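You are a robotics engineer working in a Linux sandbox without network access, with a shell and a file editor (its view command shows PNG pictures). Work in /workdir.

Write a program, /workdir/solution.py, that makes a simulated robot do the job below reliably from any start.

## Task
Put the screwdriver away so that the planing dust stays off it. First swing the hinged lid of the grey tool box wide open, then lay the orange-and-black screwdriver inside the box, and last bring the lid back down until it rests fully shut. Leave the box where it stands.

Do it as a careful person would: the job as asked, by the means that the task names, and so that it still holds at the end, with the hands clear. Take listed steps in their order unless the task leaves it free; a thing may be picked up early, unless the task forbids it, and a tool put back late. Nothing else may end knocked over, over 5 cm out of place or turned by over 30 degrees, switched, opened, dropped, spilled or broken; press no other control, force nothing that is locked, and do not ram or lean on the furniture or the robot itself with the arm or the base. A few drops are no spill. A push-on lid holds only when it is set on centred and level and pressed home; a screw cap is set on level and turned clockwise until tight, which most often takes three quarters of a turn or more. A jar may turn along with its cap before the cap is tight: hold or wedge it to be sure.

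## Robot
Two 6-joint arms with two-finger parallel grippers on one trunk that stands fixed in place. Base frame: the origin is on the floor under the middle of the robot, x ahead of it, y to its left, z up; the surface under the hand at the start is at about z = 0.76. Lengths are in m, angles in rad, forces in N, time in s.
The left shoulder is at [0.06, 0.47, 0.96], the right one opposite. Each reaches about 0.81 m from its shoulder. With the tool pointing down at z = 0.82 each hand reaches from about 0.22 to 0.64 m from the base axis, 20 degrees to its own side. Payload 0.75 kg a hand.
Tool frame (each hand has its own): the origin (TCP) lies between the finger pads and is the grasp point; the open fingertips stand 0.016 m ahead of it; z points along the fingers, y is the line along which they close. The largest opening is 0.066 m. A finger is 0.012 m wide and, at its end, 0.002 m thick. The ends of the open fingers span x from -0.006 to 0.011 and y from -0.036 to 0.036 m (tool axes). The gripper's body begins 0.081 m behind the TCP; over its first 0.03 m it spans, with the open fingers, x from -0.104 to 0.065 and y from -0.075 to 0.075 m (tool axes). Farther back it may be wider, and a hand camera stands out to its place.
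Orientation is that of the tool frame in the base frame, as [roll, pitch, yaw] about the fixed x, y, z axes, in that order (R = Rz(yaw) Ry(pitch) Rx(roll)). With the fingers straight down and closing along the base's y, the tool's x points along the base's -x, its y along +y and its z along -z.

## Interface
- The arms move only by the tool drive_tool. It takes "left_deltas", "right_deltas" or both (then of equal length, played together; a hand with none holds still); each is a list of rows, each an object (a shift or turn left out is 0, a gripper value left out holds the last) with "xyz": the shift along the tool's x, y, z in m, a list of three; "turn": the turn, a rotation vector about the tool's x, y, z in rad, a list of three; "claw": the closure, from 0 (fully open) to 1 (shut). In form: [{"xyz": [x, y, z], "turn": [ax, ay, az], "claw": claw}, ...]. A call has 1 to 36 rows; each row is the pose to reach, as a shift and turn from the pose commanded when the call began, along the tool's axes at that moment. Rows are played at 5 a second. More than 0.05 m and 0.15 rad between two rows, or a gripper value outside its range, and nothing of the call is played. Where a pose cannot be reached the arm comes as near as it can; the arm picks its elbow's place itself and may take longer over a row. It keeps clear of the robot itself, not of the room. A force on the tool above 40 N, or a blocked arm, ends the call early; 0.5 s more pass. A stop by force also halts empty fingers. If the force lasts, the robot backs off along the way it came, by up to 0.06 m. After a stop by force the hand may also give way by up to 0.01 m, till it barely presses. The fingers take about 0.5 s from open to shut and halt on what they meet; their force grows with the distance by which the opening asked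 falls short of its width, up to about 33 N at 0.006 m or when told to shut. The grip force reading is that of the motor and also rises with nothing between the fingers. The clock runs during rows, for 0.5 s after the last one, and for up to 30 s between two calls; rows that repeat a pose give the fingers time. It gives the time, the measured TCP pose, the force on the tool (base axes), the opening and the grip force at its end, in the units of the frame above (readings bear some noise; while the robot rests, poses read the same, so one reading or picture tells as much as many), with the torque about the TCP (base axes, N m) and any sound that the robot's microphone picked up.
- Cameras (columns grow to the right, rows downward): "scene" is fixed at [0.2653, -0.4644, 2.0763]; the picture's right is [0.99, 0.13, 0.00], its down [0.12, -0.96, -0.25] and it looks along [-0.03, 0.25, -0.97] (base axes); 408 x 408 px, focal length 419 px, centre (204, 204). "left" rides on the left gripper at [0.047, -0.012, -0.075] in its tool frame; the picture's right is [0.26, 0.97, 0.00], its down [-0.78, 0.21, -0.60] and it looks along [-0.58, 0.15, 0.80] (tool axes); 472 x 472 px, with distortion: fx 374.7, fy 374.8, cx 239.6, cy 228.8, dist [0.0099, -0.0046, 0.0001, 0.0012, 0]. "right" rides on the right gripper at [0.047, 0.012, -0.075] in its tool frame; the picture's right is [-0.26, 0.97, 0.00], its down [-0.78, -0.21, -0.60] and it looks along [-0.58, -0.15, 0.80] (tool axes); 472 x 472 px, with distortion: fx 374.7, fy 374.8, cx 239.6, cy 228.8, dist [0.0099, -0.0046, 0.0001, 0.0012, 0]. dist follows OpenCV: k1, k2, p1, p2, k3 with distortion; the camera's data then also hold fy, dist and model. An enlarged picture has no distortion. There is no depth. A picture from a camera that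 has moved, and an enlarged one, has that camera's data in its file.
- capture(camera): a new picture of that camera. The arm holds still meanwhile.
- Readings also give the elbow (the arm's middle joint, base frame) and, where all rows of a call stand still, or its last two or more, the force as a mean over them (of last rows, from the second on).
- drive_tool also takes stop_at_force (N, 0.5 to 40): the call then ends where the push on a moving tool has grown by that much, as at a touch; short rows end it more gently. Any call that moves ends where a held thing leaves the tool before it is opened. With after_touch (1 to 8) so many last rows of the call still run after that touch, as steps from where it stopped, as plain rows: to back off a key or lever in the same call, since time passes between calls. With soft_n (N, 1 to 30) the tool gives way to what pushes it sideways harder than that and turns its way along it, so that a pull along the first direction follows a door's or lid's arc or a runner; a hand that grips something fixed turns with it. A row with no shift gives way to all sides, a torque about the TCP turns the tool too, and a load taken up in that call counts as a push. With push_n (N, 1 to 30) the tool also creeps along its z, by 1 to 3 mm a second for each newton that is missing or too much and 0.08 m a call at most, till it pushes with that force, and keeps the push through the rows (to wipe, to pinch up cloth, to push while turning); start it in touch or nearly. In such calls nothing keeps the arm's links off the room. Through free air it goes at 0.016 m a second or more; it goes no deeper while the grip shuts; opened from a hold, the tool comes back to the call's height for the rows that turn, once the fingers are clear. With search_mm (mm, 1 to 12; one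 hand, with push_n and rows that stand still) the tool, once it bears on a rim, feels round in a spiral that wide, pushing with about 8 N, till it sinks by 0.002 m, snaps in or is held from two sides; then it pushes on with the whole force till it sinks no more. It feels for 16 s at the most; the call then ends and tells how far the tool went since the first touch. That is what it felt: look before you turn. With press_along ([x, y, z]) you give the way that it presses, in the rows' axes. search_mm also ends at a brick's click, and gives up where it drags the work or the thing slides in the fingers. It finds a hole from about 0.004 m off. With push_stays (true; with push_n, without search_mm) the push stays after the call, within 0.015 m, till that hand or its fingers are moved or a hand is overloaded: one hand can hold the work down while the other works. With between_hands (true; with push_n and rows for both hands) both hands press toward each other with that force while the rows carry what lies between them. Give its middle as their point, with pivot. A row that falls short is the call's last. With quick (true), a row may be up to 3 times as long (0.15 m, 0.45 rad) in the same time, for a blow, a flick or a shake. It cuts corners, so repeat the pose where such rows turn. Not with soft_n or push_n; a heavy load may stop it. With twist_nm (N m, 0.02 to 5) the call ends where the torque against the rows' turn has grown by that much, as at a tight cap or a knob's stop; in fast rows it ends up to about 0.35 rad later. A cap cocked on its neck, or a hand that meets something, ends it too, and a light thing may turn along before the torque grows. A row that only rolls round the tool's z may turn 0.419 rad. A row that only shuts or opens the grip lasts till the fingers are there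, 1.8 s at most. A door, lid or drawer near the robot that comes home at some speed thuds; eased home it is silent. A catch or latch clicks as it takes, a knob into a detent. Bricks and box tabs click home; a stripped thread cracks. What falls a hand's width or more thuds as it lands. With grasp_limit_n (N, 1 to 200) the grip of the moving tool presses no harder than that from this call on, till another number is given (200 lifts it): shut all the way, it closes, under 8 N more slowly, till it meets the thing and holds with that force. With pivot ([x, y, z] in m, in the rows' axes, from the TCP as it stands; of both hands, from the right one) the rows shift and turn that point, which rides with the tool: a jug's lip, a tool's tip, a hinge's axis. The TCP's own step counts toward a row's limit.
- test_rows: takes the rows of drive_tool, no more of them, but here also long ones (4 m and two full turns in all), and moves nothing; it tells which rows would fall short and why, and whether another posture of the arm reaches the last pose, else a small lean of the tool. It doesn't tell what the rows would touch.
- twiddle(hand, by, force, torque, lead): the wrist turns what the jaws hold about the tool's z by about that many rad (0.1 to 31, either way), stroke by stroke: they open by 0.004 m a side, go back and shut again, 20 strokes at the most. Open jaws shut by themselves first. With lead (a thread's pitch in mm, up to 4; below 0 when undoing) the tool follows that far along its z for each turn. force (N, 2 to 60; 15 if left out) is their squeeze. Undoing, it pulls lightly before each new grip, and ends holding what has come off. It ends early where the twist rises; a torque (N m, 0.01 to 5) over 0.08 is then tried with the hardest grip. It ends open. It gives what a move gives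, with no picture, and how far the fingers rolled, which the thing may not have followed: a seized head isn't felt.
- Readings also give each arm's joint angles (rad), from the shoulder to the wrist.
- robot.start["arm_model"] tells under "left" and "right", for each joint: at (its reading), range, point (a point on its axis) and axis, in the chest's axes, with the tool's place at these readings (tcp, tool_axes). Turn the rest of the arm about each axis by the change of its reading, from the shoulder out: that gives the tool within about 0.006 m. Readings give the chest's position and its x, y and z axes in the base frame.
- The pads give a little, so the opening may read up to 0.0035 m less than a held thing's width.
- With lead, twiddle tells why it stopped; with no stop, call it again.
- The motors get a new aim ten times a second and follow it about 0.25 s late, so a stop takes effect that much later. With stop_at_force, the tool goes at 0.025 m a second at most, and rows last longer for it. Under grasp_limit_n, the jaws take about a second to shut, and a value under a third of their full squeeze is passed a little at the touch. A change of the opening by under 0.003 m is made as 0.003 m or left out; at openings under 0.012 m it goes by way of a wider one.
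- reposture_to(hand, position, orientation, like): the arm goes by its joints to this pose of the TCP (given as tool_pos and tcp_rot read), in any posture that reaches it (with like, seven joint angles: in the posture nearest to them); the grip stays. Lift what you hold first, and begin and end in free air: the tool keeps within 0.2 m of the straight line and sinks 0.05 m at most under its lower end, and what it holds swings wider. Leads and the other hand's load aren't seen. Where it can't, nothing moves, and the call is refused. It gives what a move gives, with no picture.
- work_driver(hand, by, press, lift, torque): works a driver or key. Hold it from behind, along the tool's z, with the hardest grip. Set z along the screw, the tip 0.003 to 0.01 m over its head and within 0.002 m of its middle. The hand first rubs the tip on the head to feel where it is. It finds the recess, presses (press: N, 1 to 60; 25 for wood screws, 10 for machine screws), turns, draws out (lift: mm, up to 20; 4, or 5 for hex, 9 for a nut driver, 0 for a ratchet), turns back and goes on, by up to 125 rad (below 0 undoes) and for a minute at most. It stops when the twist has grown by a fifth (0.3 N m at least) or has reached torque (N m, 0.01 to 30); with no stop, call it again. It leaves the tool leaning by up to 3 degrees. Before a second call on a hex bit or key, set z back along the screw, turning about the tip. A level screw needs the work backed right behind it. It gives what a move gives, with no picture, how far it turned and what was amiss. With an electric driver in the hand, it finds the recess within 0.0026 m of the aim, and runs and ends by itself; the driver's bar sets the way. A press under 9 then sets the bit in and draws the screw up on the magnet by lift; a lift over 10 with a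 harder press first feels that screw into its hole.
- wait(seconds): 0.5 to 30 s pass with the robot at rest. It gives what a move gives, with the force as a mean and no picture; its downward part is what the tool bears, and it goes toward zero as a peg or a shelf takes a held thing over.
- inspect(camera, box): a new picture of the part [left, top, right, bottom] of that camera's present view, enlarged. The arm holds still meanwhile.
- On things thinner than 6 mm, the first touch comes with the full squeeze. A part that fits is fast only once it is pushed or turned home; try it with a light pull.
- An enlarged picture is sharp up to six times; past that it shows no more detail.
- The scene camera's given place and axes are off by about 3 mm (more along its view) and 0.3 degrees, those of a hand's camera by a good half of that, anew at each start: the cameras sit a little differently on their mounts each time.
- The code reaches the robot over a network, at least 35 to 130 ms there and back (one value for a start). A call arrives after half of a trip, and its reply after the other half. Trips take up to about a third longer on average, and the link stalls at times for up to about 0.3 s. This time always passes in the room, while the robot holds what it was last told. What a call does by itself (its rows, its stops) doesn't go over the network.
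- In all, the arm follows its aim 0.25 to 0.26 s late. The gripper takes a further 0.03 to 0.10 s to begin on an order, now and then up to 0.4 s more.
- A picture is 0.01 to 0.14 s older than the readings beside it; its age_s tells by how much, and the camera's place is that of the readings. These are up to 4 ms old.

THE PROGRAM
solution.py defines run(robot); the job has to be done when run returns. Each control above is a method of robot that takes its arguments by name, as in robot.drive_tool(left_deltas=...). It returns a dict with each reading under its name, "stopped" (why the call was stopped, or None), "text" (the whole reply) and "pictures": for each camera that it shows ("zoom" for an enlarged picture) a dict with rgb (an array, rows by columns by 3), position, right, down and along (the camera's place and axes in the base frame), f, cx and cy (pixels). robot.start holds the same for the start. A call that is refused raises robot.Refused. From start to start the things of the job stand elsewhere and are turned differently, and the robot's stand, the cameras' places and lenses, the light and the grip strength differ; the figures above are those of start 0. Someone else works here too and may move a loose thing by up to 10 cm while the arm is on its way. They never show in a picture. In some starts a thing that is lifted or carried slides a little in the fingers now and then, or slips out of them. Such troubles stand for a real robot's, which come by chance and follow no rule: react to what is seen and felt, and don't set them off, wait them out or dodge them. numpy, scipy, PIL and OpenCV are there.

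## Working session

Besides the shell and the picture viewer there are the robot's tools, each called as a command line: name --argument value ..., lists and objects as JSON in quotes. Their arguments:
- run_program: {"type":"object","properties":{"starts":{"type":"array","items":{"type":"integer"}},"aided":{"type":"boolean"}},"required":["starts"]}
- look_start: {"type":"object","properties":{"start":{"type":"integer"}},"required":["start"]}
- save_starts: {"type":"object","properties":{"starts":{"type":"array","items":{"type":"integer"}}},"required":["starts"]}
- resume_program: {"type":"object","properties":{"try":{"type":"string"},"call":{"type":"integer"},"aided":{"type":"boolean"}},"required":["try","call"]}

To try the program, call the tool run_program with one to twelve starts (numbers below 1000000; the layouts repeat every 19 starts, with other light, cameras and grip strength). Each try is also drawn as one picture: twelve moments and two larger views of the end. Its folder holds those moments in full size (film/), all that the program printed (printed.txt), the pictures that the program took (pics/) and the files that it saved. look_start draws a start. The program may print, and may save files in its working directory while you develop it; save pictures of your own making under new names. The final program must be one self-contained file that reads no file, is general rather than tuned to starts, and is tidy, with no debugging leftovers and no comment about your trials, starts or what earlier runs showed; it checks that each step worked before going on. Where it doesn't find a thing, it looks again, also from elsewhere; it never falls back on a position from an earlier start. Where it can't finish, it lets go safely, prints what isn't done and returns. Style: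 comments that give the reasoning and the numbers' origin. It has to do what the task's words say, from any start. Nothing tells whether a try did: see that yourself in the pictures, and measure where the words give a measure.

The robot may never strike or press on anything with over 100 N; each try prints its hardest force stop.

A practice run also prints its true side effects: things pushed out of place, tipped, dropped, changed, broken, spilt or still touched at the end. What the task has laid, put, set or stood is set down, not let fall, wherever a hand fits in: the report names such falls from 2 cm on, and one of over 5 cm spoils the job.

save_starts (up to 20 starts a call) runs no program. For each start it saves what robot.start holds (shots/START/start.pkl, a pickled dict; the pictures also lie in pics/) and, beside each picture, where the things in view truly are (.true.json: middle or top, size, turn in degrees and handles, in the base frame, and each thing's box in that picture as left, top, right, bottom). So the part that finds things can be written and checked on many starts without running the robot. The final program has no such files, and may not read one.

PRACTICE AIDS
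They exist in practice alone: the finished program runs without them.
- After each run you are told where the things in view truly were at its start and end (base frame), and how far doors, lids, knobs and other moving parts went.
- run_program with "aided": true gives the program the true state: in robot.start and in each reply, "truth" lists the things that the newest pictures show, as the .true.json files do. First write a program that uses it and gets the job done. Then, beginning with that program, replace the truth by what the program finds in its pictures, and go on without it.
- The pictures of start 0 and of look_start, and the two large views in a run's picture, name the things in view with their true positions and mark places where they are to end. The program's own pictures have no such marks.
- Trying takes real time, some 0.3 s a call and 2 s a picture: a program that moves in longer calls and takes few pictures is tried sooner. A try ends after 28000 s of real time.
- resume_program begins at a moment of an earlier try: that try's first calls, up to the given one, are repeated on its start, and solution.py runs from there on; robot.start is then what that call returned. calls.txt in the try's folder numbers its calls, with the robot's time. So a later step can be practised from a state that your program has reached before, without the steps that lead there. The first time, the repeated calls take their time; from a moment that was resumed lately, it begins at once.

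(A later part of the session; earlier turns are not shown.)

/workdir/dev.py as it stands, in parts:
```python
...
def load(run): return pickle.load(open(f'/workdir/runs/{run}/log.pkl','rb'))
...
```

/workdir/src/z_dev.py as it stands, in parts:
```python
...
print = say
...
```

```bash
cd /workdir && sed -n 330,840p src/e_job.py
```

```text
def lower_lid(rig, degrees):
    """Bring the lid down on the right hand's fingers, and let it slide off their taper."""
    right, rot = rig.right, end_rot(rig)
    angles = np.linspace(degrees, 14, int((degrees - 14) / 8) + 2)[1:]
    # Under 14 degrees the fingers fill the gap; they sink as they are drawn out and get thinner.
    taper = (0.005, 0.14), (0.015, 0.133), (0.025, 0.129), (0.035, 0.128), (0.06, 0.128)
    route = [under_lid(rig, angle) for angle in angles]
    route += [(vec(-0.06, -0.168, z) - rot[:, 2] * (TIP + out), rot) for out, z in taper]
    right.restate_aim()
    for pos, rot in route:
        right.go(pos, rot, step=0.008 if pos[2] > 0.16 else 0.003)
        # Fingers that are lower than they were seen to be lie on the body's rim, and would drag it.
        if right.lead[2] < -0.002:
            right.error_pos = right.error_pos - UP * (right.pos[2] - pos[2] + 0.002)
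            right.ease_off()


def carry_lid(rig, angles):
    """Take the lid over its point of balance, near 68 degrees, between the fingers of both hands.
    They leave it 11 degrees of play, so that they never squeeze it."""
    for angle in angles:
        rig.drive({rig.right: rig.right.aim_for(*under_lid(rig, min(angle, 90))),
                   rig.left: rig.left.aim_for(*behind_lid(rig, angle + 11))}, step=0.008)


def open_lid(rig):
    left, right = rig.left, rig.right
    come_to_see(right, *on_seam(rig, 0, [0, -0.07, 0.06]), vec(0, -0.01, 0.14), [0, AJAR])
    lid = see_front(left)
    right.go(*on_seam(rig, 0, END_LOOK), step=0.01)
    look(right, [lid])
    hook = Hook(left, lid)
    lift_lid(rig, hook)
    lid = look(right, [hook.risen], wide=True)
    if lid < 10:
        raise Unfinished("the lid did not come up")
    # The fingers go in 6 mm under the rim: once they bear it, going deeper would drag the box.
    right.go(*under_lid(rig, lid + 4, 0.06), claw=SHUT)
    right.go(*under_lid(rig, lid - 2, 0.042), step=0.006)
    right.go(*under_lid(rig, lid - 2), step=0.006)
    left.shift([-0.025, 0, 0], step=0.008)
    right.reach(*under_lid(rig, PROP_ANGLE), step=0.008)
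    withdraw(left)
    try:
        if see_end(left, PROP_ANGLE) < PROP_ANGLE - 8:
            raise Unfinished("the lid does not lie on the right hand's fingers")
        get_behind_lid(rig, 70)
    except Unfinished:
        lower_lid(rig, PROP_ANGLE)
        raise
    for angle in (28, 36, 44, 51, 58):
        right.go(*under_lid(rig, angle), step=0.008)
    carry_lid(rig, (66, 74, 82, 90, 98, 104))
    rig.drive({right: right.aim_for(*under_lid(rig, 90, 0.1)),
               left: left.aim_for(*behind_lid(rig, 115, 0.1))})
    left.go(*end_view(left), claw=OPEN)
    if look(left, [WIDE_OPEN], wide=True) < WIDE_OPEN - 10:
        raise Unfinished("the lid did not come wide open")


def on_wall(hand):
    """The hand from above, with its jaws on both sides of the open box's front wall."""
    return vec(0.002 - HALF_WIDTH, 0.15 * hand.outward, RIM_Z - 0.008), top_down(-90 * hand.outward)


def drift(rig):
    """By how much the robot has shifted the box, at the end that has moved most."""
    ends = np.array([[0, -HALF_LENGTH, 0], [0, HALF_LENGTH, 0]])
    return np.linalg.norm(rig.box_pos - rig.home[0] + ends @ (rig.box_rot - rig.home[1]).T, axis=1).max()


def put_back(rig):
    """The empty box slides at 6 N, so forcing its catch shifts it by a centimetre or two. Both hands
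    pinch its front wall and slide it back to where it stood."""
    hands = rig.left, rig.right
    for hand in hands:
        pos, rot = on_wall(hand)
        outward = vec(0, hand.outward, 0)
        view = pos + 0.07 * outward + [0.04, 0, 0.12]
        come_to_see(hand, view, rot, 0.1 * outward + 0.06 * UP, [WIDE_OPEN])
        hand.go(pos + 0.05 * UP, rot)
        look(hand, [WIDE_OPEN])
        hand.go(pos + 0.03 * UP, rot)
        hand.reach(pos, rot, step=0.01)
    rig.drive({hand: hand.aim_by([0, 0, 0]) for hand in hands}, claw=SHUT, hold=4)
    rig.box_pos, rig.box_rot = rig.home
    for _ in range(3):
        if not rig.drive({hand: hand.aim_for(*on_wall(hand)) for hand in hands}, step=0.005):
            break
    # With its lead taken back, a hand does not jump when it lets go.
    rig.drive({hand: hand.aim_by(-hand.lead * [1, 1, 0]) for hand in hands}, claw=OPEN, hold=3)


def press_home(left):
    """Press on the lid's front edge, harder and harder, until the catch clicks."""
    rot = side_on(0, 45)
    pos = vec(-0.08, 0.03, LID_Z) - rot[:, 2] * TIP
    left.shift([-0.04, 0, 0], step=0.015)
    left.reach(pos + [-0.06, 0, 0.05], rot, within=0.01, claw=SHUT)
    left.go(pos + [0, 0, 0.015], rot)
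    left.rig.clicked = False
    for _ in range(10):
        if not left.shift([0, 0, -0.01], step=0.005) or left.rig.clicked:
            break
    left.reach(pos + [0, 0, 0.04], rot, within=0.02)
    left.go(pos + [-0.06, 0, 0.04], rot, claw=OPEN)
    left.go(*front_view(left.rig))
    look(left, [0, AJAR], wide=True)


def shut_lid(rig, lid):
    left, right = rig.left, rig.right
    if lid > 90:
        for hand in (left, right):
            see_end(hand, WIDE_OPEN)
        get_behind_lid(rig, 115)
        right.go(*under_lid(rig, 88, 0.1), claw=SHUT)
        right.reach(*under_lid(rig, 88))
        carry_lid(rig, (93, 85, 77, 69, 61, 53, 45))
        left.go(*behind_lid(rig, 62, 0.1))
        rig.clicked = False
        lower_lid(rig, 45)
        withdraw(right)
        left.go(*end_view(left), claw=OPEN)
        withdraw(left)
    if see_front(left) or not rig.clicked:
        press_home(left)
        if see_seam(left):
            raise Unfinished("the lid's catch did not take")


# ---------------------------------------------------------------- the screwdriver

# The handle's middle and the tip's heading in the box frame, and whether it lies in the box.
Sighting = collections.namedtuple("Sighting", "middle yaw inside")
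# The hand on the handle, in degrees: turned about the vertical, leaning toward the camera's side
# (the butt, when it is not turned) and rolled to the side.
Hold = collections.namedtuple("Hold", "twist lean roll")

# The gripper's body, as the robot's description gives it, and the backs of its fingers, in tool axes.
GRIPPER = np.array([[x, y, z] for x in np.linspace(-0.104, 0.065, 7)
                    for y in np.linspace(-0.075, 0.075, 5) for z in (-0.081, -0.11, -0.14)]
                   + [[x, y, -0.04] for x in (-0.015, 0.015) for y in (-0.05, 0.05)])
PLATFORM_X, PLATFORM_Z = 0.18, 0.83    # the front edge of the robot's own platform, in the base frame
GRIP_DEPTH = 0.005    # the handle's axis beyond the TCP when the fingertips are 4 mm over the table
CARRY_Z = 0.22        # the shaft clears the rim even when it droops by 35 degrees
# From so far behind and above the handle, both orange parts show between the fingers.
LOOK_OFFSETS = vec(-0.1, 0, 0.2), vec(-0.05, 0, 0.11), vec(-0.04, 0, 0.055)


def over_box(point):
    """Within the outline of the box's foot, which is 7 mm smaller than its rim."""
    return abs(point[0]) < HALF_WIDTH - 0.007 and abs(point[1]) < HALF_LENGTH - 0.007


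def clearance(rig, pos, rot):
    """How far the gripper stays from the table, the platform, the open lid and the box."""
    points = pos + GRIPPER @ rot.T
    platform = ((rig.box_pos + points @ rig.box_rot.T)[:, ::2] - [PLATFORM_X, PLATFORM_Z]).max(1)
    lid = (np.abs(on_lid(points, -WIDE_OPEN) - [0, 0, 0.16]) - [HALF_WIDTH, HALF_LENGTH, 0.04]).max(1)
    body = (np.abs(points) - [HALF_WIDTH, HALF_LENGTH, RIM_Z]).max(1)
    return np.min([points[:, 2], platform, lid, body])


def grasp_pose(seen, hold):
    rot = about_z(seen.yaw + hold.twist) @ about_x(hold.roll) @ about_y(-hold.lean) @ top_down(0)
    return seen.middle - GRIP_DEPTH * rot[:, 2], rot


def stretch(rig):
    """From 0 for a box near the right shoulder to 1 for one at the end of the arm's reach."""
    spot = rig.box_pos + rig.box_rot @ vec(0, -0.1, 0)
    return np.interp(np.linalg.norm((spot - rig.right.kinematics.points[1])[:2]), [0.52, 0.6], [0, 1])


def laying_pose(rig, lean=0):
    """The screwdriver along the box's floor, tip to the left. The gripper's body dips under the
    rim, so it goes in the middle of the box's width and keeps off the end wall. A far box is in
    reach only with a lean of 15 degrees; the handle pivots in the jaws as it lands."""
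    lean = np.clip(lean, 15 * stretch(rig), 18)
    body = 0.065 / np.cos(np.radians(lean)) + 0.1 * np.tan(np.radians(lean))    # at the rim's height
    room = body + 0.04 - 0.018 * stretch(rig)
    return grasp_pose(Sighting(vec(0, room - HALF_LENGTH, FLOOR_Z + AXIS_Z), 90, True), Hold(0, lean, 0))


def screwdriver_from_above(rig):
    """A sighting by the scene camera, or None. The orange parts are only a few pixels wide, so the
    table is searched in enlarged squares of half a metre."""
    photo = rig.photo("scene")
    for y in (-0.4, -0.1, -0.65, 0.2, 0.5):
        local = (rig.box_pos + [0, y, 0] - photo.pos) @ photo.rot
        half = min(0.25 * photo.focal[0] / local[2], min(photo.rgb.shape[:2]) / 2)
        middle = np.clip(photo.pixels(local), half, np.subtract(photo.rgb.shape[1::-1], half))
        square = np.r_[middle - half, middle + half].astype(int).tolist()
        zoom = Photo(rig.call("inspect", camera="scene", box=square)["pictures"]["zoom"])
        found = fit_screwdriver(zoom, TABLE_Z + AXIS_Z, 0.002)
        if found:
            middle = rig.box_rot.T @ (found[0] - rig.box_pos)
            return Sighting(middle, heading(rig.box_rot.T @ found[1]), over_box(middle))
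    return None


def screwdriver_from_hand(hand):
    """The same by a hand's camera, as that hand must go to meet it."""
    photo = hand.rig.photo(hand.side)
    doubt = 0.01 + 0.05 * hand.pos[2]    # the camera's tilt is uncertain, too
    found = fit_screwdriver(photo, TABLE_Z + AXIS_Z - hand.error_pos[2], doubt)
    if not found:
        return None
    to_box = hand.rig.box_rot.T @ hand.error_rot
    middle, eye = hand.pos + (np.array([found[0], photo.pos]) - hand.read_pos) @ to_box.T
    # From afar the place may be 5 cm off, but what has been seen does not lie behind a wall.
    hidden = BoxEdges.walled_off(eye, np.array([[*middle[:2], 2 * AXIS_Z]]), FLOOR_Z, RIM_Z)[0]
    return Sighting(middle, heading(to_box @ found[1]), over_box(middle) and not hidden)


def screwdriver_from_around(rig):
    """The same from several sides, for when the box or its lid hides it from the scene camera."""
    hand = rig.right
    for yaw, facing in ((-30, 70), (15, 15), (45, 45), (50, -45)):
        hand.hover(yaw, facing)
        hand.grip(OPEN)
        seen = screwdriver_from_hand(hand)
        if seen:
            return seen
    hand.park()
    return None


def wrist_angle(hand, pos, rot, rise=0.1):
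    """The last joint's angle at this pose of the box frame, or None if the arm cannot take the pose
    or `rise` from it. With the fingers down it is the arm's heading less the camera's."""
    pos, rot = hand.as_read(pos, rot)
    slew = hand.kinematics.slew(pos, rot)
    angles = [slew, 0.5, 1.5, 0, 1.1, (slew - np.radians(heading(rot[:, 0]))) % (2 * np.pi) - np.pi]
    for height in (rise, 0):
        angles, miss = hand.kinematics.inverse(pos + height * UP, rot, angles)
        if miss > 0.001:
            return None
    return angles[5]


def plan_hold(rig, seen, wrist=None):
    """The plainest hold that keeps the gripper off the box and is in the arm's reach, if need be
    within a quarter turn of the angle `wrist`. The last joint lacks 20 degrees of a full turn; a
    twist makes up for them, as the closing jaws turn the handle. Next to a wall, where a rolled
    hand lacks more, the handle can be taken from its other end."""
    def cost(hold):
        # 30 mm cover the hand's errors; a millimetre less counts as much as two degrees more.
        lack = max(0.03 - clearance(rig, *grasp_pose(seen, hold)), 0)
        tilt = np.hypot(hold.lean - best_lean, hold.roll)
        return np.hypot(2000 * lack, tilt) + min(2 * abs(hold.twist), 45)

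    best_lean = 15 * stretch(rig)
    tilts = [(lean, roll) for lean in range(-27, 37, 3) for roll in range(-33, 34, 3)
             if np.hypot(lean, roll) < 40]
    twists = [0, -10, 10, -20, 20]
    if cost(Hold(0, 0, 0)) > 30:
        twists.append(180)
    for hold in sorted((Hold(twist, *tilt) for twist in twists for tilt in tilts), key=cost):
        pos, rot = grasp_pose(seen, hold)
        angle = wrist_angle(rig.right, pos, rot) if clearance(rig, pos, rot) > 0 else None
        if angle is not None and (wrist is None or abs(angle - wrist) < np.pi / 2):
            return hold
    raise Unfinished("the hand cannot get at the screwdriver")


def viewpoint(rig, seen, hold, offset):
    """The pose for a look at the handle; nearer to it if the lid is in the way, and with less lean
    if the wrist cannot bend so far."""
    poses = []
    for lean in hold.lean - vec(0, 15, 30):
        pos, rot = grasp_pose(seen, hold._replace(lean=lean))
        axes = about_z(seen.yaw + hold.twist) @ about_x(hold.roll) @ about_y(-lean / 2)
        for share in (1, 0.75, 0.5):
            view = pos + axes @ (offset * [share, 1, 1])
            if (rig.box_pos + rig.box_rot @ view)[0] < PLATFORM_X + 0.065:
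                view[2] = max(view[2], PLATFORM_Z - TABLE_Z + TIP + 0.025)
            if clearance(rig, view, rot) > 0.02:
                break
        poses.append((view, rot))
        clear = lean == hold.lean or clearance(rig, view, rot) > 0.02
        if clear and wrist_angle(rig.right, view, rot, 0) is not None:
            return view, rot
    return poses[0]


def close_in(rig, seen):
    """Come down over the handle, looking again at each height, as someone may have moved it.
    Returns the last sighting and the hold for it."""
    hand = rig.right
    hand.forget()
    hold = plan_hold(rig, seen)
    pos, rot = grasp_pose(seen, hold)
    hand.swing_to(*hand.as_read(pos + [0, 0, 0.24], rot))
    for offset in LOOK_OFFSETS:
        last = offset is LOOK_OFFSETS[-1]
        for _ in range(3):
            view = viewpoint(rig, seen, hold, offset)
            if not last and clearance(rig, *view) < 0.005:
                break
            hand.go(*view, claw=OPEN)
            again = screwdriver_from_hand(hand)
            if not again and last:
                raise Unfinished("the screwdriver is not where it was seen")
            if not again:
                break
            moved, seen = np.linalg.norm(again.middle - seen.middle), again
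            hold = plan_hold(rig, seen, hand.angles[5])
            if moved < 0.02 + 0.1 * offset[2]:
                break
    return seen, hold


def touch_down(hand, pos, rot, way, lead):
    """Go down along `way`, through `pos`, until the hand bears on something. The command stays
    `lead` ahead of the hand, of which joint friction takes up to 4 mm. A force stop keeps the touch
    gentle; it is set only near the end, as friction turning about would trip it at the outset."""
    for _ in range(25):
        before = hand.pos
        goal = pos + way * ((before - pos) @ way + lead + hand.lead[2])
        pace = dict(step=0.002, stop_at_force=18) if before[2] < pos[2] + 0.018 else dict(step=0.006)
        if not hand.arrive(goal, rot, **pace):
            break
        if before[2] - hand.pos[2] < 0.001 or hand.pos[2] < pos[2] - 0.02:
            break


def move_jaws(hand, claw):
    """Fingertips that press on a surface jam as they move."""
    for _ in range(3):
        hand.ease_off()
        if hand.grip(claw):
            break


def take_hold(hand, pos, rot):
    """Bring the jaws down on both sides of the screwdriver until they touch the table, for the
    deepest hold, and shut them. At 54 mm they leave the handle 10 mm a side and keep off most of
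    what lies next to it. False if they met something on the way."""
    above = pos - 0.055 * rot[:, 2]
    hand.go(vec(*above[:2], max(above[2], hand.pos[2])), rot, claw=NARROW)
    hand.restate_aim()
    hand.reach(above, rot)
    touch_down(hand, pos, rot, rot[:, 2], 0.007)
    if hand.pos[2] > pos[2] + 0.011 + 0.012 * abs(rot[2, 1]):    # a rolled hand stands on one finger
        hand.reach(above, rot, within=0.01)
        return False
    move_jaws(hand, SHUT)
    return True


def holds_handle(hand):
    return 0.018 < hand.gap < 0.042    # it is 24 to 34 mm thick


def lower(hand, pos, rot):
    """Lower the screwdriver until it bears on what is under it. True if that is near the pose; a
    handle that has slid in the jaws bears up to 2 cm early."""
    hand.restate_aim()
    if hand.pos[2] > pos[2] + 0.06:
        hand.go(pos + [0, 0, 0.06], rot, step=0.012)
    touch_down(hand, pos, rot, -UP, 0.009)    # enough to turn a slanting handle flat in the jaws
    return hand.pos[2] < pos[2] + 0.028


def let_go(hand, pos, rot):
    move_jaws(hand, NARROW)
    hand.go(pos + [0, 0, 0.11], rot, step=0.015)


def set_aside(hand, shift):
    pos, rot = hand.pos + shift, hand.rot
    hand.go(pos + [0, 0, 0.03], rot, step=0.01)
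    lower(hand, pos, rot)
    let_go(hand, pos, rot)


def pick_up(rig, seen):
    """Take the handle so that it can be laid in the box; returns the sighting and the hold.
    A screwdriver that lies against something is only moved clear of it, for the next attempt."""
    hand = rig.right
    seen, hold = close_in(rig, seen)
    pos, rot = grasp_pose(seen, hold)
    if take_hold(hand, pos, rot):
        if hold.twist != 180:
            return seen, hold
        core = vec(HALF_WIDTH - 0.04, HALF_LENGTH - 0.04, 1)
        set_aside(hand, 0.08 * unit(pos - np.clip(pos, -core, core)))    # there any hold has room
        raise Unfinished("the screwdriver first had to be taken away from the box's wall")
    # Beside a plank only the thin shaft leaves room for a finger. One comes down 8 mm from its
    # root, first on the side away from the robot.
    along, across, _ = about_z(seen.yaw).T
    for away in sorted((across, -across), key=lambda way: way[0]):
        root = pos + 0.08 * along + 0.019 * away
        if clearance(rig, root + 0.03 * away, rot) > 0.01 and take_hold(hand, root, rot):
            set_aside(hand, 0.03 * away)
            raise Unfinished("the screwdriver first had to be drawn away from what it lay against")
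    raise Unfinished("the fingers did not get down beside the screwdriver")


def carry_into_box(rig, seen, pos, rot):
    """Turn beside the box, where the shaft sweeps clear of the lid and the robot, go in and set the
    screwdriver down. A far box is in reach only low down, so the way in slopes."""
    hand = rig.right
    # The turn is counted by the joints, so that it goes the way that the wrist can follow.
    to_go = 90 + heading(rig.box_rot[:, 0]) - np.degrees(hand.angles[0] - hand.angles[5])
    to_go -= np.clip(to_go, -40, 40)
    # The hand leaves the way it came; a shaft that reaches under the open lid is first drawn out.
    clear = hand.pos - 0.06 * hand.rot[:, 2]
    tip = seen.middle + about_z(seen.yaw) @ vec(TIP_PLACE, 0, 0)
    if tip[0] > HALF_WIDTH - 0.03:
        clear[1] += np.sign(clear[1]) * max(HALF_LENGTH + 0.04 - abs(tip[1]), 0)
    route = [(point, hand.rot) for point in (hand.pos, clear, vec(*clear[:2], CARRY_Z))]
    route += [(vec(-0.04, -0.33, CARRY_Z), about_z(-angle) @ rot)
              for angle in np.linspace(to_go, 0, int(abs(to_go) / 120) + 2)]
    route += [(vec(0, pos[1] + y, z), rot) for y, z in ((-0.04, 0.175), (0, 0.13), (0, 0.11))]
    passed = 1
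    while passed < len(route) and holds_handle(hand) and hand.arrive(*route[passed], step=0.02):
        passed += 1
    over_middle = passed == len(route) and np.linalg.norm((hand.pos - pos)[:2]) < 0.015
    if over_middle and holds_handle(hand) and lower(hand, pos, rot) and holds_handle(hand):
        let_go(hand, pos, rot)
        return
    trouble = "the hand did not get down into the box" if holds_handle(hand) else "the handle slipped"
    if hand.gap > 0.003:    # whatever the jaws still hold goes back the way it came
        for waypoint in route[passed - 1:0:-1]:
            hand.go(*waypoint, step=0.02)
        lower(hand, *route[0])
        let_go(hand, *route[0])
    raise Unfinished(trouble)


def look_into_box(hand, pos, rot):
    """From behind the laying pose the camera sees most of the floor, and the rim around it."""
    hand.go(pos + rot @ vec(0.05, 0, -0.17), rot, claw=OPEN)
    look(hand, [WIDE_OPEN])
    seen = screwdriver_from_hand(hand)
    return seen if seen and seen.inside and seen.middle[2] < RIM_Z / 2 else None


def stow_screwdriver(rig, attempt):
    hand = rig.right
    # The handle will block the camera, so the hand's error over the box is measured beforehand.
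    pos, rot = laying_pose(rig)
    come_to_see(hand, vec(0, -0.2, 0.24), rot, vec(-0.02, -0.13, 0.06), [WIDE_OPEN])
    seen = look_into_box(hand, pos, rot)
    error = hand.error_pos, hand.error_rot
    withdraw(hand)
    # After a failure the other camera has the first word.
    finders = (screwdriver_from_above, screwdriver_from_around)[::-1 if attempt % 2 else 1]
    seen = seen or finders[0](rig) or finders[1](rig)
    if not seen:
        raise Unfinished("the screwdriver was not found")
    if seen.inside:
        if not rig.laid:
            print("The screwdriver was not set down; it seems to have fallen into the box.")
        return
    seen, hold = pick_up(rig, seen)
    hand.error_pos, hand.error_rot = error
    pos, rot = laying_pose(rig, hold.lean)
    carry_into_box(rig, seen, pos, rot)
    rig.laid = True
    if not look_into_box(hand, pos, rot):
        raise Unfinished("the screwdriver was not seen to lie in the box")


# ---------------------------------------------------------------- the job

STEPS = OPEN_LID, STOW, SHUT_LID = "open the lid", "lay the screwdriver in the box", "shut the lid"
ATTEMPTS = 8


def run(robot):
    """Each step starts with a look at how things stand and ends with both hands parked, so a step
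    that fails can simply be begun again."""
    rig = Rig(robot)
    step, failures, corrections = OPEN_LID, dict.fromkeys(STEPS, 0), 0
    while step and failures[step] < ATTEMPTS:
        try:
            lid = locate_box(rig)
            if step == OPEN_LID:
                if lid < 90:
                    open_lid(rig)
                step = STOW
            elif step == STOW:
                if lid < 90:
                    step = OPEN_LID
                    raise Unfinished("the lid did not stay open")
                if drift(rig) > 0.012 and corrections < 2:
                    corrections += 1
                    put_back(rig)
                else:
                    rig.touched = False
                    stow_screwdriver(rig, failures[step])
                    step = SHUT_LID
            else:
                shut_lid(rig, lid)
                step = None
        except (Unfinished, robot.Refused) as trouble:
            print(f"Trying to {step}: {trouble}.")
            failures[step] += 1
        for hand in (rig.right, rig.left):
            with contextlib.suppress(robot.Refused):    # the next look at the box tries again
                withdraw(hand)
    if step:
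        print("Not done:", "; ".join(STEPS[STEPS.index(step):]) + ".")
    else:
        print("The screwdriver lies in the tool box and the lid is shut.")
```

```bash
cd /workdir && cat src/c_box.py src/d_driver.py
```

```text
# ---------------------------------------------------------------- seeing the box

# The box frame has its origin on the table under the box's middle, x toward the hinge, y to the
# robot's left. All sizes of the box are measured from pictures of it.
HALF_WIDTH, HALF_LENGTH = 0.1038, 0.2
FLOOR_Z, RIM_Z, LID_Z = 0.003, 0.124, 0.179
HINGE = vec(0.106, 0, RIM_Z)
WIDE_OPEN = 105    # degrees, at the hinge's stop


def on_lid(point, degrees):
    """Where a point of the shut lid is when the lid stands open by that angle."""
    return HINGE + (point - HINGE) @ about_y(degrees).T


class BoxEdges:
    """Points, 4 mm apart, on the straight edges that the box shows in a picture."""

    def __init__(self):
        self.rows = []
        wide, long, front = HALF_WIDTH, HALF_LENGTH, (-1, 0, 0)
        for y, z, weight in ((0.0922, 0.128, 2), (0.1322, 0.128, 2)):    # latch plates on the lid
            self.add(True, (-0.1083, y, z), (-0.1083, y, 0.1417), front, weight)
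        self.add(True, (-0.1083, 0.095, 0.1437), (-0.1083, 0.129, 0.1437), front)
        for y in (0.0894, 0.1352):                                       # and on the body
            self.add(False, (-0.1078, y, 0.096), (-0.1078, y, 0.114), front, 2)
        self.add(False, (-0.1078, 0.092, 0.0938), (-0.1078, 0.132, 0.0938), front)
        for y, z in ((0.156, 0.105), (0.1443, 0.105), (0.1314, 0.085), (0.1194, 0.085)):    # ribs
            self.add(False, (-0.1047, y, 0.015), (-0.1055, y, z), front, 0.4, facing=0.4)
        self.add(False, (-0.1057, 0.146, 0.1067), (-0.1057, 0.154, 0.1067), front, facing=0.4)
        # The tab, a rounded bar that is lighter than the lid.
        self.add(True, (-0.1056, 0.002, 0.1295), (-0.1056, 0.027, 0.1295), (-0.5, 0, -1), 1.5,
                 radius=0.0042, lighter=(0.5, 0, 1), facing=0.2)
        self.add(True, (-wide, 0.002, 0.1337), (-wide, 0.027, 0.1337), (-1, 0, 1),
                 lighter=(-1, 0, -1), facing=0.7)
        self.add(True, (-0.1056, 0.0306, 0.128), (-0.1056, 0.0306, 0.131), (-0.5, 1, 0), 2,
                 radius=0.0042, lighter=(0, -1, 0), facing=0.6)
        # The lid's rim, lighter than what lies under it.
        for near, far in ((0.04, 0.08), (0.145, 0.18)):
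            self.add(True, (-wide, near, RIM_Z), (-wide, far, RIM_Z), front, 1.5, lighter=UP)
        self.add(True, (-0.08, long, RIM_Z), (0.08, long, RIM_Z), (0, 1, 0), lighter=UP)
        # The body's foot, darker than the table.
        self.add(False, (-0.0976, 0.002, FLOOR_Z), (-0.0976, 0.11, FLOOR_Z), front, 0.5, lighter=-UP)
        self.add(False, (-0.08, 0.1941, FLOOR_Z), (0.08, 0.1941, FLOOR_Z), (0, 1, 0), 0.5, lighter=-UP)
        for y in (0.0998, 0.1806):                                       # panels on the lid
            self.add(True, (-0.054, y, 0.1811), (0.054, y, 0.1811), UP, facing=0.15)
        self.add(True, (-0.075, 0.1851, 0.1658), (0.075, 0.1851, 0.1658), (0, 1, 1), radius=0.0132)
        for side in (-1, 1):
            self.add(True, (side * 0.065, 0.11, 0.1811), (side * 0.065, 0.17, 0.1811), UP, facing=0.15)
            self.add(True, (side * 0.0889, 0.002, 0.1658), (side * 0.0889, 0.175, 0.1658),
                     (side, 0, 1), 0.7, radius=0.0132)
            self.add(True, (side * 0.0894, 0.1856, 0.128), (side * 0.0877, 0.1839, 0.165),
                     (side, 1, 0), radius=0.0144)
            self.add(False, (side * 0.0832, 0.1797, 0.01), (side * 0.0894, 0.1856, 0.118),
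                     (side, 1, 0), 0.7, radius=0.0144)
        # The lower side of the dark seam, 1.5 mm wide, that shows only while the lid is shut.
        first_seam = len(self.rows)
        for near, far in ((0.04, 0.08), (0.145, 0.18)):
            self.add(False, (-wide, near, 0.1225), (-wide, far, 0.1225), front, 2, lighter=-UP)
        # Rims that show only while the lid is off them.
        first_rim = len(self.rows)
        for side in (-1, 1):
            self.add(False, (side * 0.103, 0.002, 0.123), (side * 0.103, 0.18, 0.123), UP, 0.7,
                     facing=-1)
        self.add(False, (-0.085, 0.199, 0.123), (0.085, 0.199, 0.123), UP, facing=-1)
        self.add(True, (-0.103, 0.002, RIM_Z), (-0.103, 0.18, RIM_Z), (1, 0, 0), 0.7, facing=-0.12)
        self.add(True, (-0.085, 0.199, RIM_Z), (0.085, 0.199, RIM_Z), (0, -1, 0), facing=-0.12)
        (self.lid, self.points, self.along, self.outward, self.lighter, self.weight, self.radius,
         self.facing) = (np.array(column) for column in zip(*self.rows))
        self.rim = np.arange(len(self.rows)) >= first_rim
        self.seam = (np.arange(len(self.rows)) >= first_seam) & ~self.rim

    def add(self, lid, begin, end, outward, weight=1.0, radius=0.0, lighter=(0, 0, 0), facing=None):
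        """An edge of the box's left half, and its mirror image. A sharp edge shows when `outward`
        points at the camera by more than the cosine `facing`. A rounded one is given by its axis
        and shows as an outline, where that lies so near to `outward`."""
        begin, end = vec(*begin), vec(*end)
        facing = facing or (0.72 if radius else 0.12)
        for mirror in (vec(1, 1, 1), vec(1, -1, 1)):
            for point in np.linspace(begin, end, max(2, int(np.linalg.norm(end - begin) / 0.004))):
                vectors = np.array([point, unit(end - begin), unit(vec(*outward)), lighter]) * mirror
                self.rows.append((lid, *vectors, weight, radius, facing))

    def seen_from(self, eye, degrees):
        """Index, place, direction and lighter side of the points that show from `eye`."""
        swing = about_y(degrees)
        points = np.where(self.lid[:, None], on_lid(self.points, degrees), self.points)
        along, outward, lighter = (np.where(self.lid[:, None], v @ swing.T, v)
                                   for v in (self.along, self.outward, self.lighter))
        sight = eye - points
        square = sight - along * np.sum(sight * along, 1, keepdims=True)
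        sine = np.minimum(self.radius / np.linalg.norm(square, axis=1), 0.9)[:, None]
        aside = unit(np.cross(along, square))
        aside *= np.sign(np.sum(aside * outward, 1, keepdims=True))
        normal = aside * np.sqrt(1 - sine ** 2) + unit(square) * sine
        points = points + normal * self.radius[:, None]
        toward = np.where(self.radius[:, None] > 0, normal, unit(sight))
        shows = np.sum(toward * outward, 1) > self.facing
        shows &= ~(self.rim if degrees < 1.5 else self.seam)
        shows &= ~self.walled_off(eye, points, 0.008, RIM_Z - 0.0015)
        shows &= ~self.walled_off(on_lid(eye, -degrees), on_lid(points, -degrees), LID_Z - 0.005, RIM_Z)
        index = np.flatnonzero(shows)
        return index, points[index], along[index], lighter[index] * (degrees < 60)

    @staticmethod
    def walled_off(eye, points, closed_z, open_z):
        """Which points lie behind a wall of the shell that is closed at one height and open at the
        other. The shell is taken some millimetres too small, so that it spares its own edges."""
        corners = np.array([[-0.096, -0.192, closed_z], [0.096, 0.192, open_z]])
        cuts = (corners[:, None] - eye) / (points - eye + 1e-12)
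        enter, leave = cuts.min(0).max(1), cuts.max(0).min(1)
        mouth = cuts[1, :, 2]
        return (enter < leave) & (leave > 0) & (((enter < 1) & (enter != mouth))
                                                | ((leave < 1) & (leave != mouth)))


BOX_EDGES = BoxEdges()


class Photo:
    """A picture without its lens distortion, and the camera's pose in the base frame."""

    def __init__(self, picture):
        self.focal = vec(picture["f"], picture.get("fy", picture["f"]))
        self.centre = vec(picture["cx"], picture["cy"]) - 0.5
        self.rgb = picture["rgb"]
        if "dist" in picture:
            lens = np.r_[np.c_[np.diag(self.focal), self.centre], [[0, 0, 1]]]
            self.rgb = cv2.undistort(self.rgb, lens, np.array(picture["dist"]))
        self.pos = np.array(picture["position"])
        self.rot = Rotation.from_matrix(
            np.column_stack([picture["right"], picture["down"], picture["along"]])).as_matrix()

    def pixels(self, local):
        """Columns and rows of points that are given in the camera's axes."""
        return self.centre + self.focal * local[..., :2] / np.maximum(local[..., 2:], 1e-3)

    def rays(self, pixels):
        """Directions of sight in the base frame, each of length 1 along the camera's axis."""
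        flat = (pixels - self.centre) / self.focal
        return np.concatenate([flat, np.ones_like(flat[..., :1])], -1) @ self.rot.T


def finger_mask(hand):
    """Where the open or nearly open fingers stand in their own camera's picture. The outlines are
    traced from the left camera; the right one is its mirror image."""
    inward = (2 * JAW - hand.gap) * 2000    # px; each jaw moves 4 px a millimetre
    near = [(0, 92), (120 + inward, 92 + inward / 3), (124 + inward, 140 + inward / 3),
            (0, 320 + 4 * inward)]
    far = [(342 - inward, 195), (356 - inward, 155), (480, 207), (480, 472), (390 - 2 * inward, 472)]
    mask = np.zeros((472, 480), np.uint8)
    cv2.fillPoly(mask, [np.int32(near), np.int32(far)], 1)
    mask = cv2.dilate(mask, np.ones((13, 13)))
    return (mask if hand.side == "left" else mask[:, ::-1])[:, :472] > 0


class BoxFit:
    """Fits the box's edges to those of a picture.

    The state has seven numbers: the camera's shift and its turn about `pivot`, both in the box
    frame and counted from the believed pose, and the lid's angle in degrees. `spread` tells how far
    the first six may be off, and keeps the fit in place where the picture leaves it open."""

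    def __init__(self, photo, box_pos, box_rot, pivot, spread, hidden=False):
        self.photo, self.pivot, self.spread = photo, pivot, spread
        self.eye, self.axes = box_rot.T @ (photo.pos - box_pos), box_rot.T @ photo.rot
        self.hidden = np.pad(np.zeros(np.subtract(photo.rgb.shape[:2], 8), bool), 4,
                             constant_values=True) | hidden
        # In the logarithm an edge is as strong in the shade as in the sun.
        shade = np.log(photo.rgb.mean(2, dtype=np.float32) + 15)
        self.slopes = {blur: np.dstack([ndimage.gaussian_filter(shade, blur, order)
                                        for order in ((0, 1), (1, 0))])
                       * np.float32(blur ** 0.5) * ~self.hidden[..., None] for blur in (1.2, 2.5)}

    def leeway(self, believed):
        """A shut lid is held at its angle; any other may be some degrees off."""
        return np.r_[self.spread, 3 if believed[6] else 0.01]

    def penalty(self, state, believed):
        return 0.5 * np.sum(((state - believed) / self.leeway(believed)) ** 2)

    def camera(self, state):
        spin = turn(state[3:6])
        return self.pivot + spin @ (self.eye - self.pivot) + state[:3], spin @ self.axes

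    def edges(self, state):
        """The edge points as this state shows them: pixels, normals (toward the lighter side where
        that is known), whether it is known, weights, and how the pixels move with the state."""
        eye, axes = self.camera(state)
        index, points, along, lighter = BOX_EDGES.seen_from(eye, state[6])
        local = (points - eye) @ axes
        pixels = self.photo.pixels(local)
        keep = (local[:, 2] > 0.03) & (np.abs(pixels - self.photo.centre).max(1) < 330)
        index, points, along, lighter, local, pixels = (
            v[keep] for v in (index, points, along, lighter, local, pixels))

        def drift(motion):
            return (self.photo.pixels(local + 1e-5 * motion @ axes) - pixels) / 1e-5

        tangent = drift(along)
        normal = unit(tangent + 1e-9) @ [[0, 1], [-1, 0]]
        normal[np.sum(drift(lighter) * normal, 1) < 0] *= -1
        weight = BOX_EDGES.weight[index] * np.clip(np.linalg.norm(tangent, axis=1) / 2000, 0.15, 1.5)
        swing = np.cross([0, np.radians(1), 0], points - HINGE) * BOX_EDGES.lid[index, None]
        motions = [*-np.eye(3), *(np.cross(points - self.pivot - state[:3], axis) for axis in np.eye(3)),
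                   swing]
        return pixels, normal, lighter.any(1), weight, np.stack([drift(m) for m in motions], -1)

    def match(self, state, reach, blur):
        """For each point in view the offset, within `reach` px along its normal, of the picture's
        edge and that edge's clearness from 0 to 1; then the weights and the Jacobian."""
        pixels, normal, sided, weight, moves = self.edges(state)
        column, row = np.clip(pixels, 0, np.subtract(self.hidden.shape[::-1], 1)).astype(int).T
        pixels, normal, sided, weight, moves = (v[~self.hidden[row, column]]
                                                for v in (pixels, normal, sided, weight, moves))
        tangent, offsets = normal @ [[0, -1], [1, 0]], np.linspace(-reach, reach, 17)
        probes = pixels[:, None] + normal[:, None] * offsets[:, None]
        slope = np.zeros(probes.shape)
        for slide in (-3, 0, 3) if len(probes) else ():
            slope += cv2.remap(self.slopes[blur], np.float32(probes + slide * tangent[:, None]), None,
                               cv2.INTER_LINEAR) / 3
        across = np.sum(slope * normal[:, None], 2)
        strength = np.where(sided[:, None], across, np.abs(across))
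        strength = np.maximum(strength - np.abs(np.sum(slope * tangent[:, None], 2)), 0)
        best = np.argmax(strength * np.exp(-0.7 * (offsets / reach) ** 2), 1)
        strength = strength[np.arange(len(best)), best]
        clear = strength / (strength + 0.015) * (best > 0) * (best < 16)
        return offsets[best], clear, weight, np.einsum("pi,pij->pj", normal, moves)

    def refine(self, state, believed, reach=14):
        """The fit next to `state`, as (score, share of the edges found, state)."""
        leeway = self.leeway(believed)
        for reach in np.minimum((14, 9, 6, 4, 3, 3), reach):
            offset, clear, weight, jacobian = self.match(state, reach, 2.5 if reach > 4 else 1.2)
            step = np.zeros(7)
            for _ in range(4):
                stray = 3 * (offset - jacobian @ step) / reach
                trust = weight * (2 * clear / reach) ** 2 / (1 + stray ** 2)
                step = np.linalg.solve(jacobian.T @ (jacobian * trust[:, None]) + np.diag(leeway ** -2),
                                       jacobian.T @ (trust * offset) - (state - believed) / leeway ** 2)
            state = state + step
        offset, clear, weight, _ = self.match(state, 3, 1.2)
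        found = weight @ (clear * np.exp(-0.5 * (offset / 1.5) ** 2))
        # Texture alone gives a point about 0.15; ten points' worth of doubt spoils a fit on scraps.
        score = found - 0.15 * weight.sum() - self.penalty(state, believed)
        return score, found / (weight.sum() + 5), state

    def edge_maps(self, cell):
        """How clear the edges are in cells of `cell` px, less what texture gives. There is a map for
        each of 24 normals, first for edges of either sense and then for those lighter that way."""
        slopes, maps = self.slopes[2.5 if cell > 2 else 1.2], []
        for angle in range(0, 360, 15):
            across, lengthwise = np.moveaxis(slopes @ about_z(angle)[:2, :2], 2, 0)
            strength = np.maximum(across - 1.5 * np.abs(lengthwise), 0)
            clear = cv2.dilate(strength / (strength + 0.02), np.ones((2 * cell + 1, 2 * cell + 1)))
            clear = np.where(self.hidden, 0.15, clear)[::cell, ::cell]
            maps.append(np.pad(clear, 30, constant_values=0.15))
        maps = np.float32(maps)
        return np.concatenate([0.85 * np.maximum(maps, np.roll(maps, 12, 0)), maps]) - 0.15

    def search(self, guesses, believed, cell):
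        """The best fit around any of these states. Each is first slid over the edge maps, by up to
        14 cells each way; the 25 that score best there are refined."""
        maps, slides, rated = self.edge_maps(cell), np.arange(-14, 15, 2), []
        for state in guesses:
            pixels, normal, sided, weight, moves = self.edges(state)
            way = np.rint(np.arctan2(normal[:, 1], normal[:, 0]) * 12 / np.pi).astype(int) % 24
            column, row = np.clip(np.rint(pixels / cell).astype(int) + 30, 14, maps.shape[1] - 15).T
            clear = maps[(way + 24 * sided)[:, None, None], row[:, None, None] + slides[:, None],
                         column[:, None, None] + slides]
            scores = np.tensordot(weight, clear, 1)
            slide = slides[list(np.unravel_index(scores.argmax(), scores.shape))][::-1] * cell
            # The least shift of the camera that slides the picture so far.
            gain = np.tensordot(weight, moves[..., :3], 1) / (weight.sum() + 1e-9) * self.spread[:3]
            state = state + np.r_[np.linalg.pinv(gain) @ slide * self.spread[:3], 0, 0, 0, 0]
            rated.append((scores.max() - self.penalty(state, believed), state))
        rated.sort(key=lambda entry: -entry[0])
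        fits = [self.refine(state, believed, 5 * cell) for _, state in rated[:25]]
        return max(fits, key=lambda fit: fit[0])


# ---------------------------------------------------------------- seeing the screwdriver

# The handle's two orange parts as (place along the axis, radius), measured from pictures. Places
# count from the middle of the black grip toward the tip.
BUTT = [(-0.045, 0.002), (-0.0439, 0.008), (-0.0412, 0.0132), (-0.0369, 0.0161), (-0.0282, 0.0159)]
COLLAR = [(0.0343, 0.0121), (0.0509, 0.0133), (0.0557, 0.0108), (0.0581, 0.005)]
BULGE = (-0.022, 0.0185)    # the thickest part of the grip, which hides the butt from the tip's side
TIP_PLACE = 0.159
AXIS_Z = 0.015              # of the lying handle above what it lies on
ORANGE_SPAN = 0.082         # between the middles of butt and collar
COMPASS = np.array([[np.cos(a), np.sin(a)] for a in np.arange(16) * np.pi / 8])


def lathe(profile):
    """Points and normals of the surface that a profile sweeps about the x axis."""
    place, radius = (np.interp(np.arange(3 * len(profile) - 2) / 3, range(len(profile)), column)
                     for column in np.transpose(profile))
    ring = np.array([[0, np.cos(a), np.sin(a)] for a in np.arange(48) * np.pi / 24])
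    slope = np.stack([-np.gradient(radius), np.gradient(place)], 1)
    points = place[:, None, None] * vec(1, 0, 0) + radius[:, None, None] * ring
    normals = unit(slope[:, :1, None] * vec(1, 0, 0) + slope[:, 1:, None] * ring)
    return points.reshape(-1, 3), normals.reshape(-1, 3)


ORANGE_PARTS = lathe(BUTT), lathe(COLLAR)


def orange_pairs(photo, level, slack, least):
    """Pairs of orange patches that have about the size and spacing of butt and collar if they lie
    at this height. Each patch is given as its pixels and its middle in the base frame."""
    colour = cv2.GaussianBlur(np.float32(photo.rgb), (0, 0), 0.7) + 8
    # Making the picture's median grey takes out the camera's colour cast. The logarithm of red over
    # blue is then 0.6 to 1.0 on the handle; `least` is its threshold. Sunlit wood is yellower.
    red, green, blue = np.moveaxis(colour / np.median(colour / colour[..., :1], (0, 1)), 2, 0)
    labels, _ = ndimage.label((np.log(red / blue) > least) & (np.log(red / green) > least / 2))
    patches = []
    for label, window in enumerate(ndimage.find_objects(labels), 1):
        # The handle tints the wood beside it, but faintly.
        glow = (red - blue)[window] * (labels[window] == label)
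        parts, _ = ndimage.label(glow > 0.42 * np.percentile(glow[glow > 0], 90))
        pixels = np.argwhere(parts == np.bincount(parts.ravel())[1:].argmax() + 1)
        pixels = (pixels + [window[0].start, window[1].start])[:, ::-1]
        ray = photo.rays(pixels.mean(0))
        depth = (level - photo.pos[2]) / ray[2]
        area = len(pixels) * (depth / photo.focal[0]) ** 2    # about 500 mm2 for either part
        if depth > 0 and 1.2e-4 < area < 16e-4:
            patches.append((pixels, photo.pos + depth * ray))
    return [(one, other) for one in patches for other in patches
            if abs(np.linalg.norm(one[1] - other[1]) / ORANGE_SPAN - 1) < slack]


def fit_screwdriver(photo, level, doubt):
    """The middle of the grip and the direction of the tip in the base frame, or None.
    The outlines of butt and collar are fitted to the orange patches, taken both ways round. The
    axis is believed to lie at the height `level`, give or take `doubt`; the size tells the rest."""
    fits = []
    for patches in (pair for least in (0.3, 0.42, 0.56)
                    for pair in orange_pairs(photo, level, 0.15 + 12 * doubt, least)):
        butt, collar = patches[0][1], patches[1][1]
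        scale = np.linalg.norm(butt - photo.pos) / photo.focal[0]    # m a pixel
        reaches = [pixels @ COMPASS.T for pixels, _ in patches]
        # Where the picture's border cuts a patch, its outline says nothing.
        ends = np.concatenate([pixels[reach.argmax(0)] for (pixels, _), reach in zip(patches, reaches)])
        whole = (ends.min(1) > 3) & np.all(ends < np.subtract(photo.rgb.shape[1::-1], 4), 1)
        if whole.sum() < 20:
            continue
        outline = np.concatenate([reach.max(0) + 0.4 for reach in reaches])

        def misses(pose):
            axes, drawn = about_z(pose[3]) @ about_y(pose[4]), []
            for points, normals in ORANGE_PARTS:
                sight = points - (photo.pos - pose[:3]) @ axes
                # Followed back from a point, does the line of sight pass through the bulge?
                back = (points[:, :1] - BULGE[0]) / (sight[:, :1] + 1e-9)
                passing = np.linalg.norm((points - back * sight)[:, 1:], axis=1)
                hidden = (back[:, 0] > 0) & (passing < BULGE[1])
                local = sight[(np.sum(sight * normals, 1) < 0) & ~hidden] @ axes.T @ photo.rot
                drawn.append((photo.pixels(local) @ COMPASS.T).max(0, initial=-1e3))
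            # In mm. Lying on its tip, the handle slopes by some degrees.
            return np.r_[((np.concatenate(drawn) - outline) * scale * 1000)[whole],
                         (pose[2] - level) / doubt, pose[4] / 3]

        guess = np.r_[0.56 * butt + 0.44 * collar, heading(collar - butt), 0]
        fit = optimize.least_squares(misses, guess, loss="soft_l1", x_scale=[0.003] * 3 + [3, 3],
                                     max_nfev=30)
        fits.append((np.mean(np.abs(fit.fun)), fit.x))
    miss, pose = min(fits, key=lambda fit: fit[0], default=(np.inf, None))
    # The outline of the real handle is met to about 1 mm.
    return (pose[:3], about_z(pose[3])[:, 0]) if miss < 1.6 else None
```

```bash
cd /workdir && ls; cat src/z_dev.py | head -80; grep -l "as much as was asked" -r */*/printed.txt 2>/dev/null | head; ls -d tries/* 2>/dev/null | tail -8
```

```text
__pycache__
ba.py
ba2.py
ba2m.pkl
ba2x.pkl
ba3.py
data.py
dev.py
e_job_053.py
e_job_054.py
e_job_060.py
e_job_065.py
exp1.py
exp10.py
exp11.py
exp12.py
exp13.py
exp14.py
exp15.py
exp16.py
exp17.py
exp18.py
exp19.py
exp2.py
exp20.py
exp21.py
exp22.py
exp23.py
exp24.py
exp25.py
exp26.py
exp27.py
exp3.py
exp4.py
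exp5.py
exp6.py
exp7.py
exp8.py
exp9.py
hand.py
layouts.pkl
lg.sh
lib.py
lib2.py
mk.sh
model.pkl
mont.py
new.pkl
old.pkl
old_src
pics
runs
sd_data.pkl
seg.sh
shots
sol_045.py
sol_046.py
sol_047.py
solution.py
src
st.sh
start0
t1.py
t10.py
t11.py
t12.py
t13.py
t14.py
t15.py
t16.py
t17.py
t18.py
t19.py
t1x.pkl
t2.py
t20.py
t21.py
t22.py
t23.py
t24.py
t25.py
t26.py
t27.py
t28.py
t29.pkl
t29.py
t3.py
t30.py
t31.py
t32.py
t33.py
t34.py
t35.py
t36.py
t37.py
t4.py
t5.py
t6.py
t7.py
t8.py
t9.py
torq.py
view
vis0.py
vis1.py
visx.py


import pickle, traceback
np.set_printoptions(precision=4, suppress=True, linewidth=250)
import builtins
DEV = open('dev.txt', 'w')
def say(*a): builtins.print(*a); builtins.print(*a, file=DEV, flush=True)
def note(*a): builtins.print(*a, file=DEV, flush=True)
RAW = {}; LOG = []; TRUTH = {}; FITS = []; PULL = [None]
_call = Rig.call
def _logged(self, control, **kw):
    try: r = _call(self, control, **kw)
    except Exception as e: note('   !! refused', control, str(e)[:150]); raise
    for t in r.get('truth') or []: TRUTH[t['name']] = t
    import sys
    f = sys._getframe(1); st = []
    while f: st.append(f.f_code.co_name); f = f.f_back
    st = [s for s in st if s not in ('drive', 'go', 'shift', 'reach', 'photo', 'grip', '<module>', 'wrapped', 'both', 'arrive', '_logged')][:2]
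    LOG.append((control, kw, r, dict(box=(self.box_pos, self.box_rot), where=st, **{h.side: (h.error_pos, h.error_rot, h.aim_pos, h.aim_rot) for h in (self.left, self.right)})))
    s = ''
    if control in ('drive_tool', 'reposture_to') and self.box_pos is not None:
        for h in (self.left, self.right):
            if h.side + '_deltas' in kw or kw.get('hand') == h.side:
                s += ' %s %s p%.0f lag %s F %s g%.1f' % (h.side[0], (h.pos * 1000).round().astype(int), -np.degrees(np.arcsin(h.rot[2, 2])), ((h.aim_pos - h.read_pos) * 1000).round().astype(int), np.round(h.reading('force')).astype(int), h.gap * 1000)
        b, l, d = (TRUTH.get(n) for n in ('tool box', 'tool box lid', 'cross screwdriver'))
        if b and l: s += ' | box %s %d t%d lid %.1f' % (b['centre'][:2], b['yaw'], b['tilt'], l['now'])
        if d and any('screw' in x or 'carry_into' in x or 'close_in' in x or 'take_' in x or 'touch' in x or 'set_as' in x for x in st): s += ' sd %s y%d t%d' % ((self.box_rot.T @ (np.array(d['handles'][0]) - self.box_pos) * 1000).round().astype(int), d['yaw'], d['tilt'])
        note(len(LOG), st[0] + s)
    if r.get('stopped') or 'out of reach' in r['text']: note('   !!', len(LOG), (r['stopped'] or [l for l in r['text'].split('\n') if 'out of reach' in l][0])[:200])
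    for l in r['text'].split('\n'):
        if any(w in l for w in ('sound', 'hear', 'click', 'thud')): note('   ))', len(LOG), l[:120])
    return r
Rig.call = _logged
_refine = BoxFit.refine
def _r(self, *a, **k):
    out = _refine(self, *a, **k); FITS.append(out); return out
BoxFit.refine = _r
def _wrap(name, show):
    fn = RAW[name] = globals()[name]
    def wrapped(*a, **k):
        FITS.clear(); out = fn(*a, **k); note('   ..', len(LOG), name, show(out, *a)); return out
    globals()[name] = wrapped
def _fit(out, *a):
    sc, sh, x = max(FITS, key=lambda f: f[0]); l = TRUTH.get('tool box lid')
    shut = max([f[0] for f in FITS if abs(f[2][6]) < 0.3], default=0); opn = max([f[0] for f in FITS if abs(f[2][6]) >= 0.3], default=0)
    return '[%.0f/%.0f] ' % (shut, opn) + 'score %.0f share %.2f %s %s lid %.1f (%s)' % (sc, sh, (x[:3] * 1000).round(1), np.degrees(x[3:6]).round(1), x[6], l and l['now'])
_wrap('sight', _fit); _wrap('box_in_photo', lambda o, *a: ' '.join('%.0f/%.2f' % max([f[:2] for f in FITS if (f[2][6] > 50) == k]) for k in (False, True)) + ' ' + str(o and (o[0][:2], round(heading(o[1][:, 0]), 1), round(o[2]))))
for _n in ('screwdriver_from_above', 'screwdriver_from_hand'): _wrap(_n, lambda o, *a: o and ((o[0] * 1000).round(1), round(o[1]), bool(o[2])))
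_wrap('plan_hold', lambda o, *a: tuple(o))
print = say
_run = run
def run(robot):
    for t in robot.start.get('truth') or []: TRUTH[t['name']] = t
    try: _run(robot)
    except SystemExit: pass
    except Exception: traceback.print_exc(); print(traceback.format_exc())
    finally: pickle.dump([('start', {}, robot.start, {})] + LOG, open('log.pkl', 'wb'))
_watch = Hook.watch
def _w(self):
    out = _watch(self); note('      watch risen %.1f lid %.1f creep %.1f,%.0f' % (self.risen, self.lid, self.creep * 1000, self.spot[1] * 1000)); return out
Hook.watch = _w

def _stepwrap(name):
    fn = globals()[name]
    def wrapped(rig, *a):
        b, l = TRUTH.get('tool box'), TRUTH.get('tool box lid')
        note('== %s call %d t %.0f' % (name, len(LOG), rig.readings['time_s']), b and 'box %s %s lid %s' % (b['centre'][:2], b['yaw'], l['now']))
        return fn(rig, *a)
    globals()[name] = wrapped
for _n in ('open_lid', 'put_back', 'stow_screwdriver', 'shut_lid'): _stepwrap(_n)
runs/016_start8/printed.txt
```

```bash
cd /workdir && grep -c "as much as was asked" runs/06[5-8]*/dev.txt | grep -v ':0'; python3 - <<'E'
import pickle,glob
for f in sorted(glob.glob('runs/068*/log.pkl')):
    L=pickle.load(open(f,'rb'))
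    for i,(c,kw,r,m) in enumerate(L):
        if r.get('stopped'):
            print(f,i,m['where'],r['stopped'][:400])
E
```

```text
runs/068_start120/dev.txt:2
runs/068_start122/dev.txt:2
runs/068_start123/dev.txt:1
runs/068_start131/dev.txt:1
runs/068_start120/log.pkl 159 ['touch_down', 'take_hold'] stopped in row 4 (right hand): the force on the tool changed by as much as was asked; the commanded pose now lies on the row's line, as far along as the tool got
runs/068_start120/log.pkl 160 ['touch_down', 'take_hold'] stopped in row 4 (right hand): the force on the tool changed by as much as was asked; the commanded pose now lies on the row's line, as far along as the tool got
runs/068_start122/log.pkl 155 ['touch_down', 'take_hold'] stopped in row 4 (right hand): the force on the tool changed by as much as was asked; the commanded pose now lies on the row's line, as far along as the tool got
runs/068_start122/log.pkl 156 ['touch_down', 'take_hold'] stopped in row 4 (right hand): the force on the tool changed by as much as was asked; the commanded pose now lies on the row's line, as far along as the tool got
runs/068_start123/log.pkl 151 ['touch_down', 'take_hold'] stopped in row 4 (right hand): the force on the tool changed by as much as was asked; the commanded pose now lies on the row's line, as far along as the tool got
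runs/068_start131/log.pkl 209 ['touch_down', 'lower'] stopped in row 5 (right hand): the force on the tool changed by as much as was asked; the commanded pose now lies on the row's line, as far along as the tool got
```

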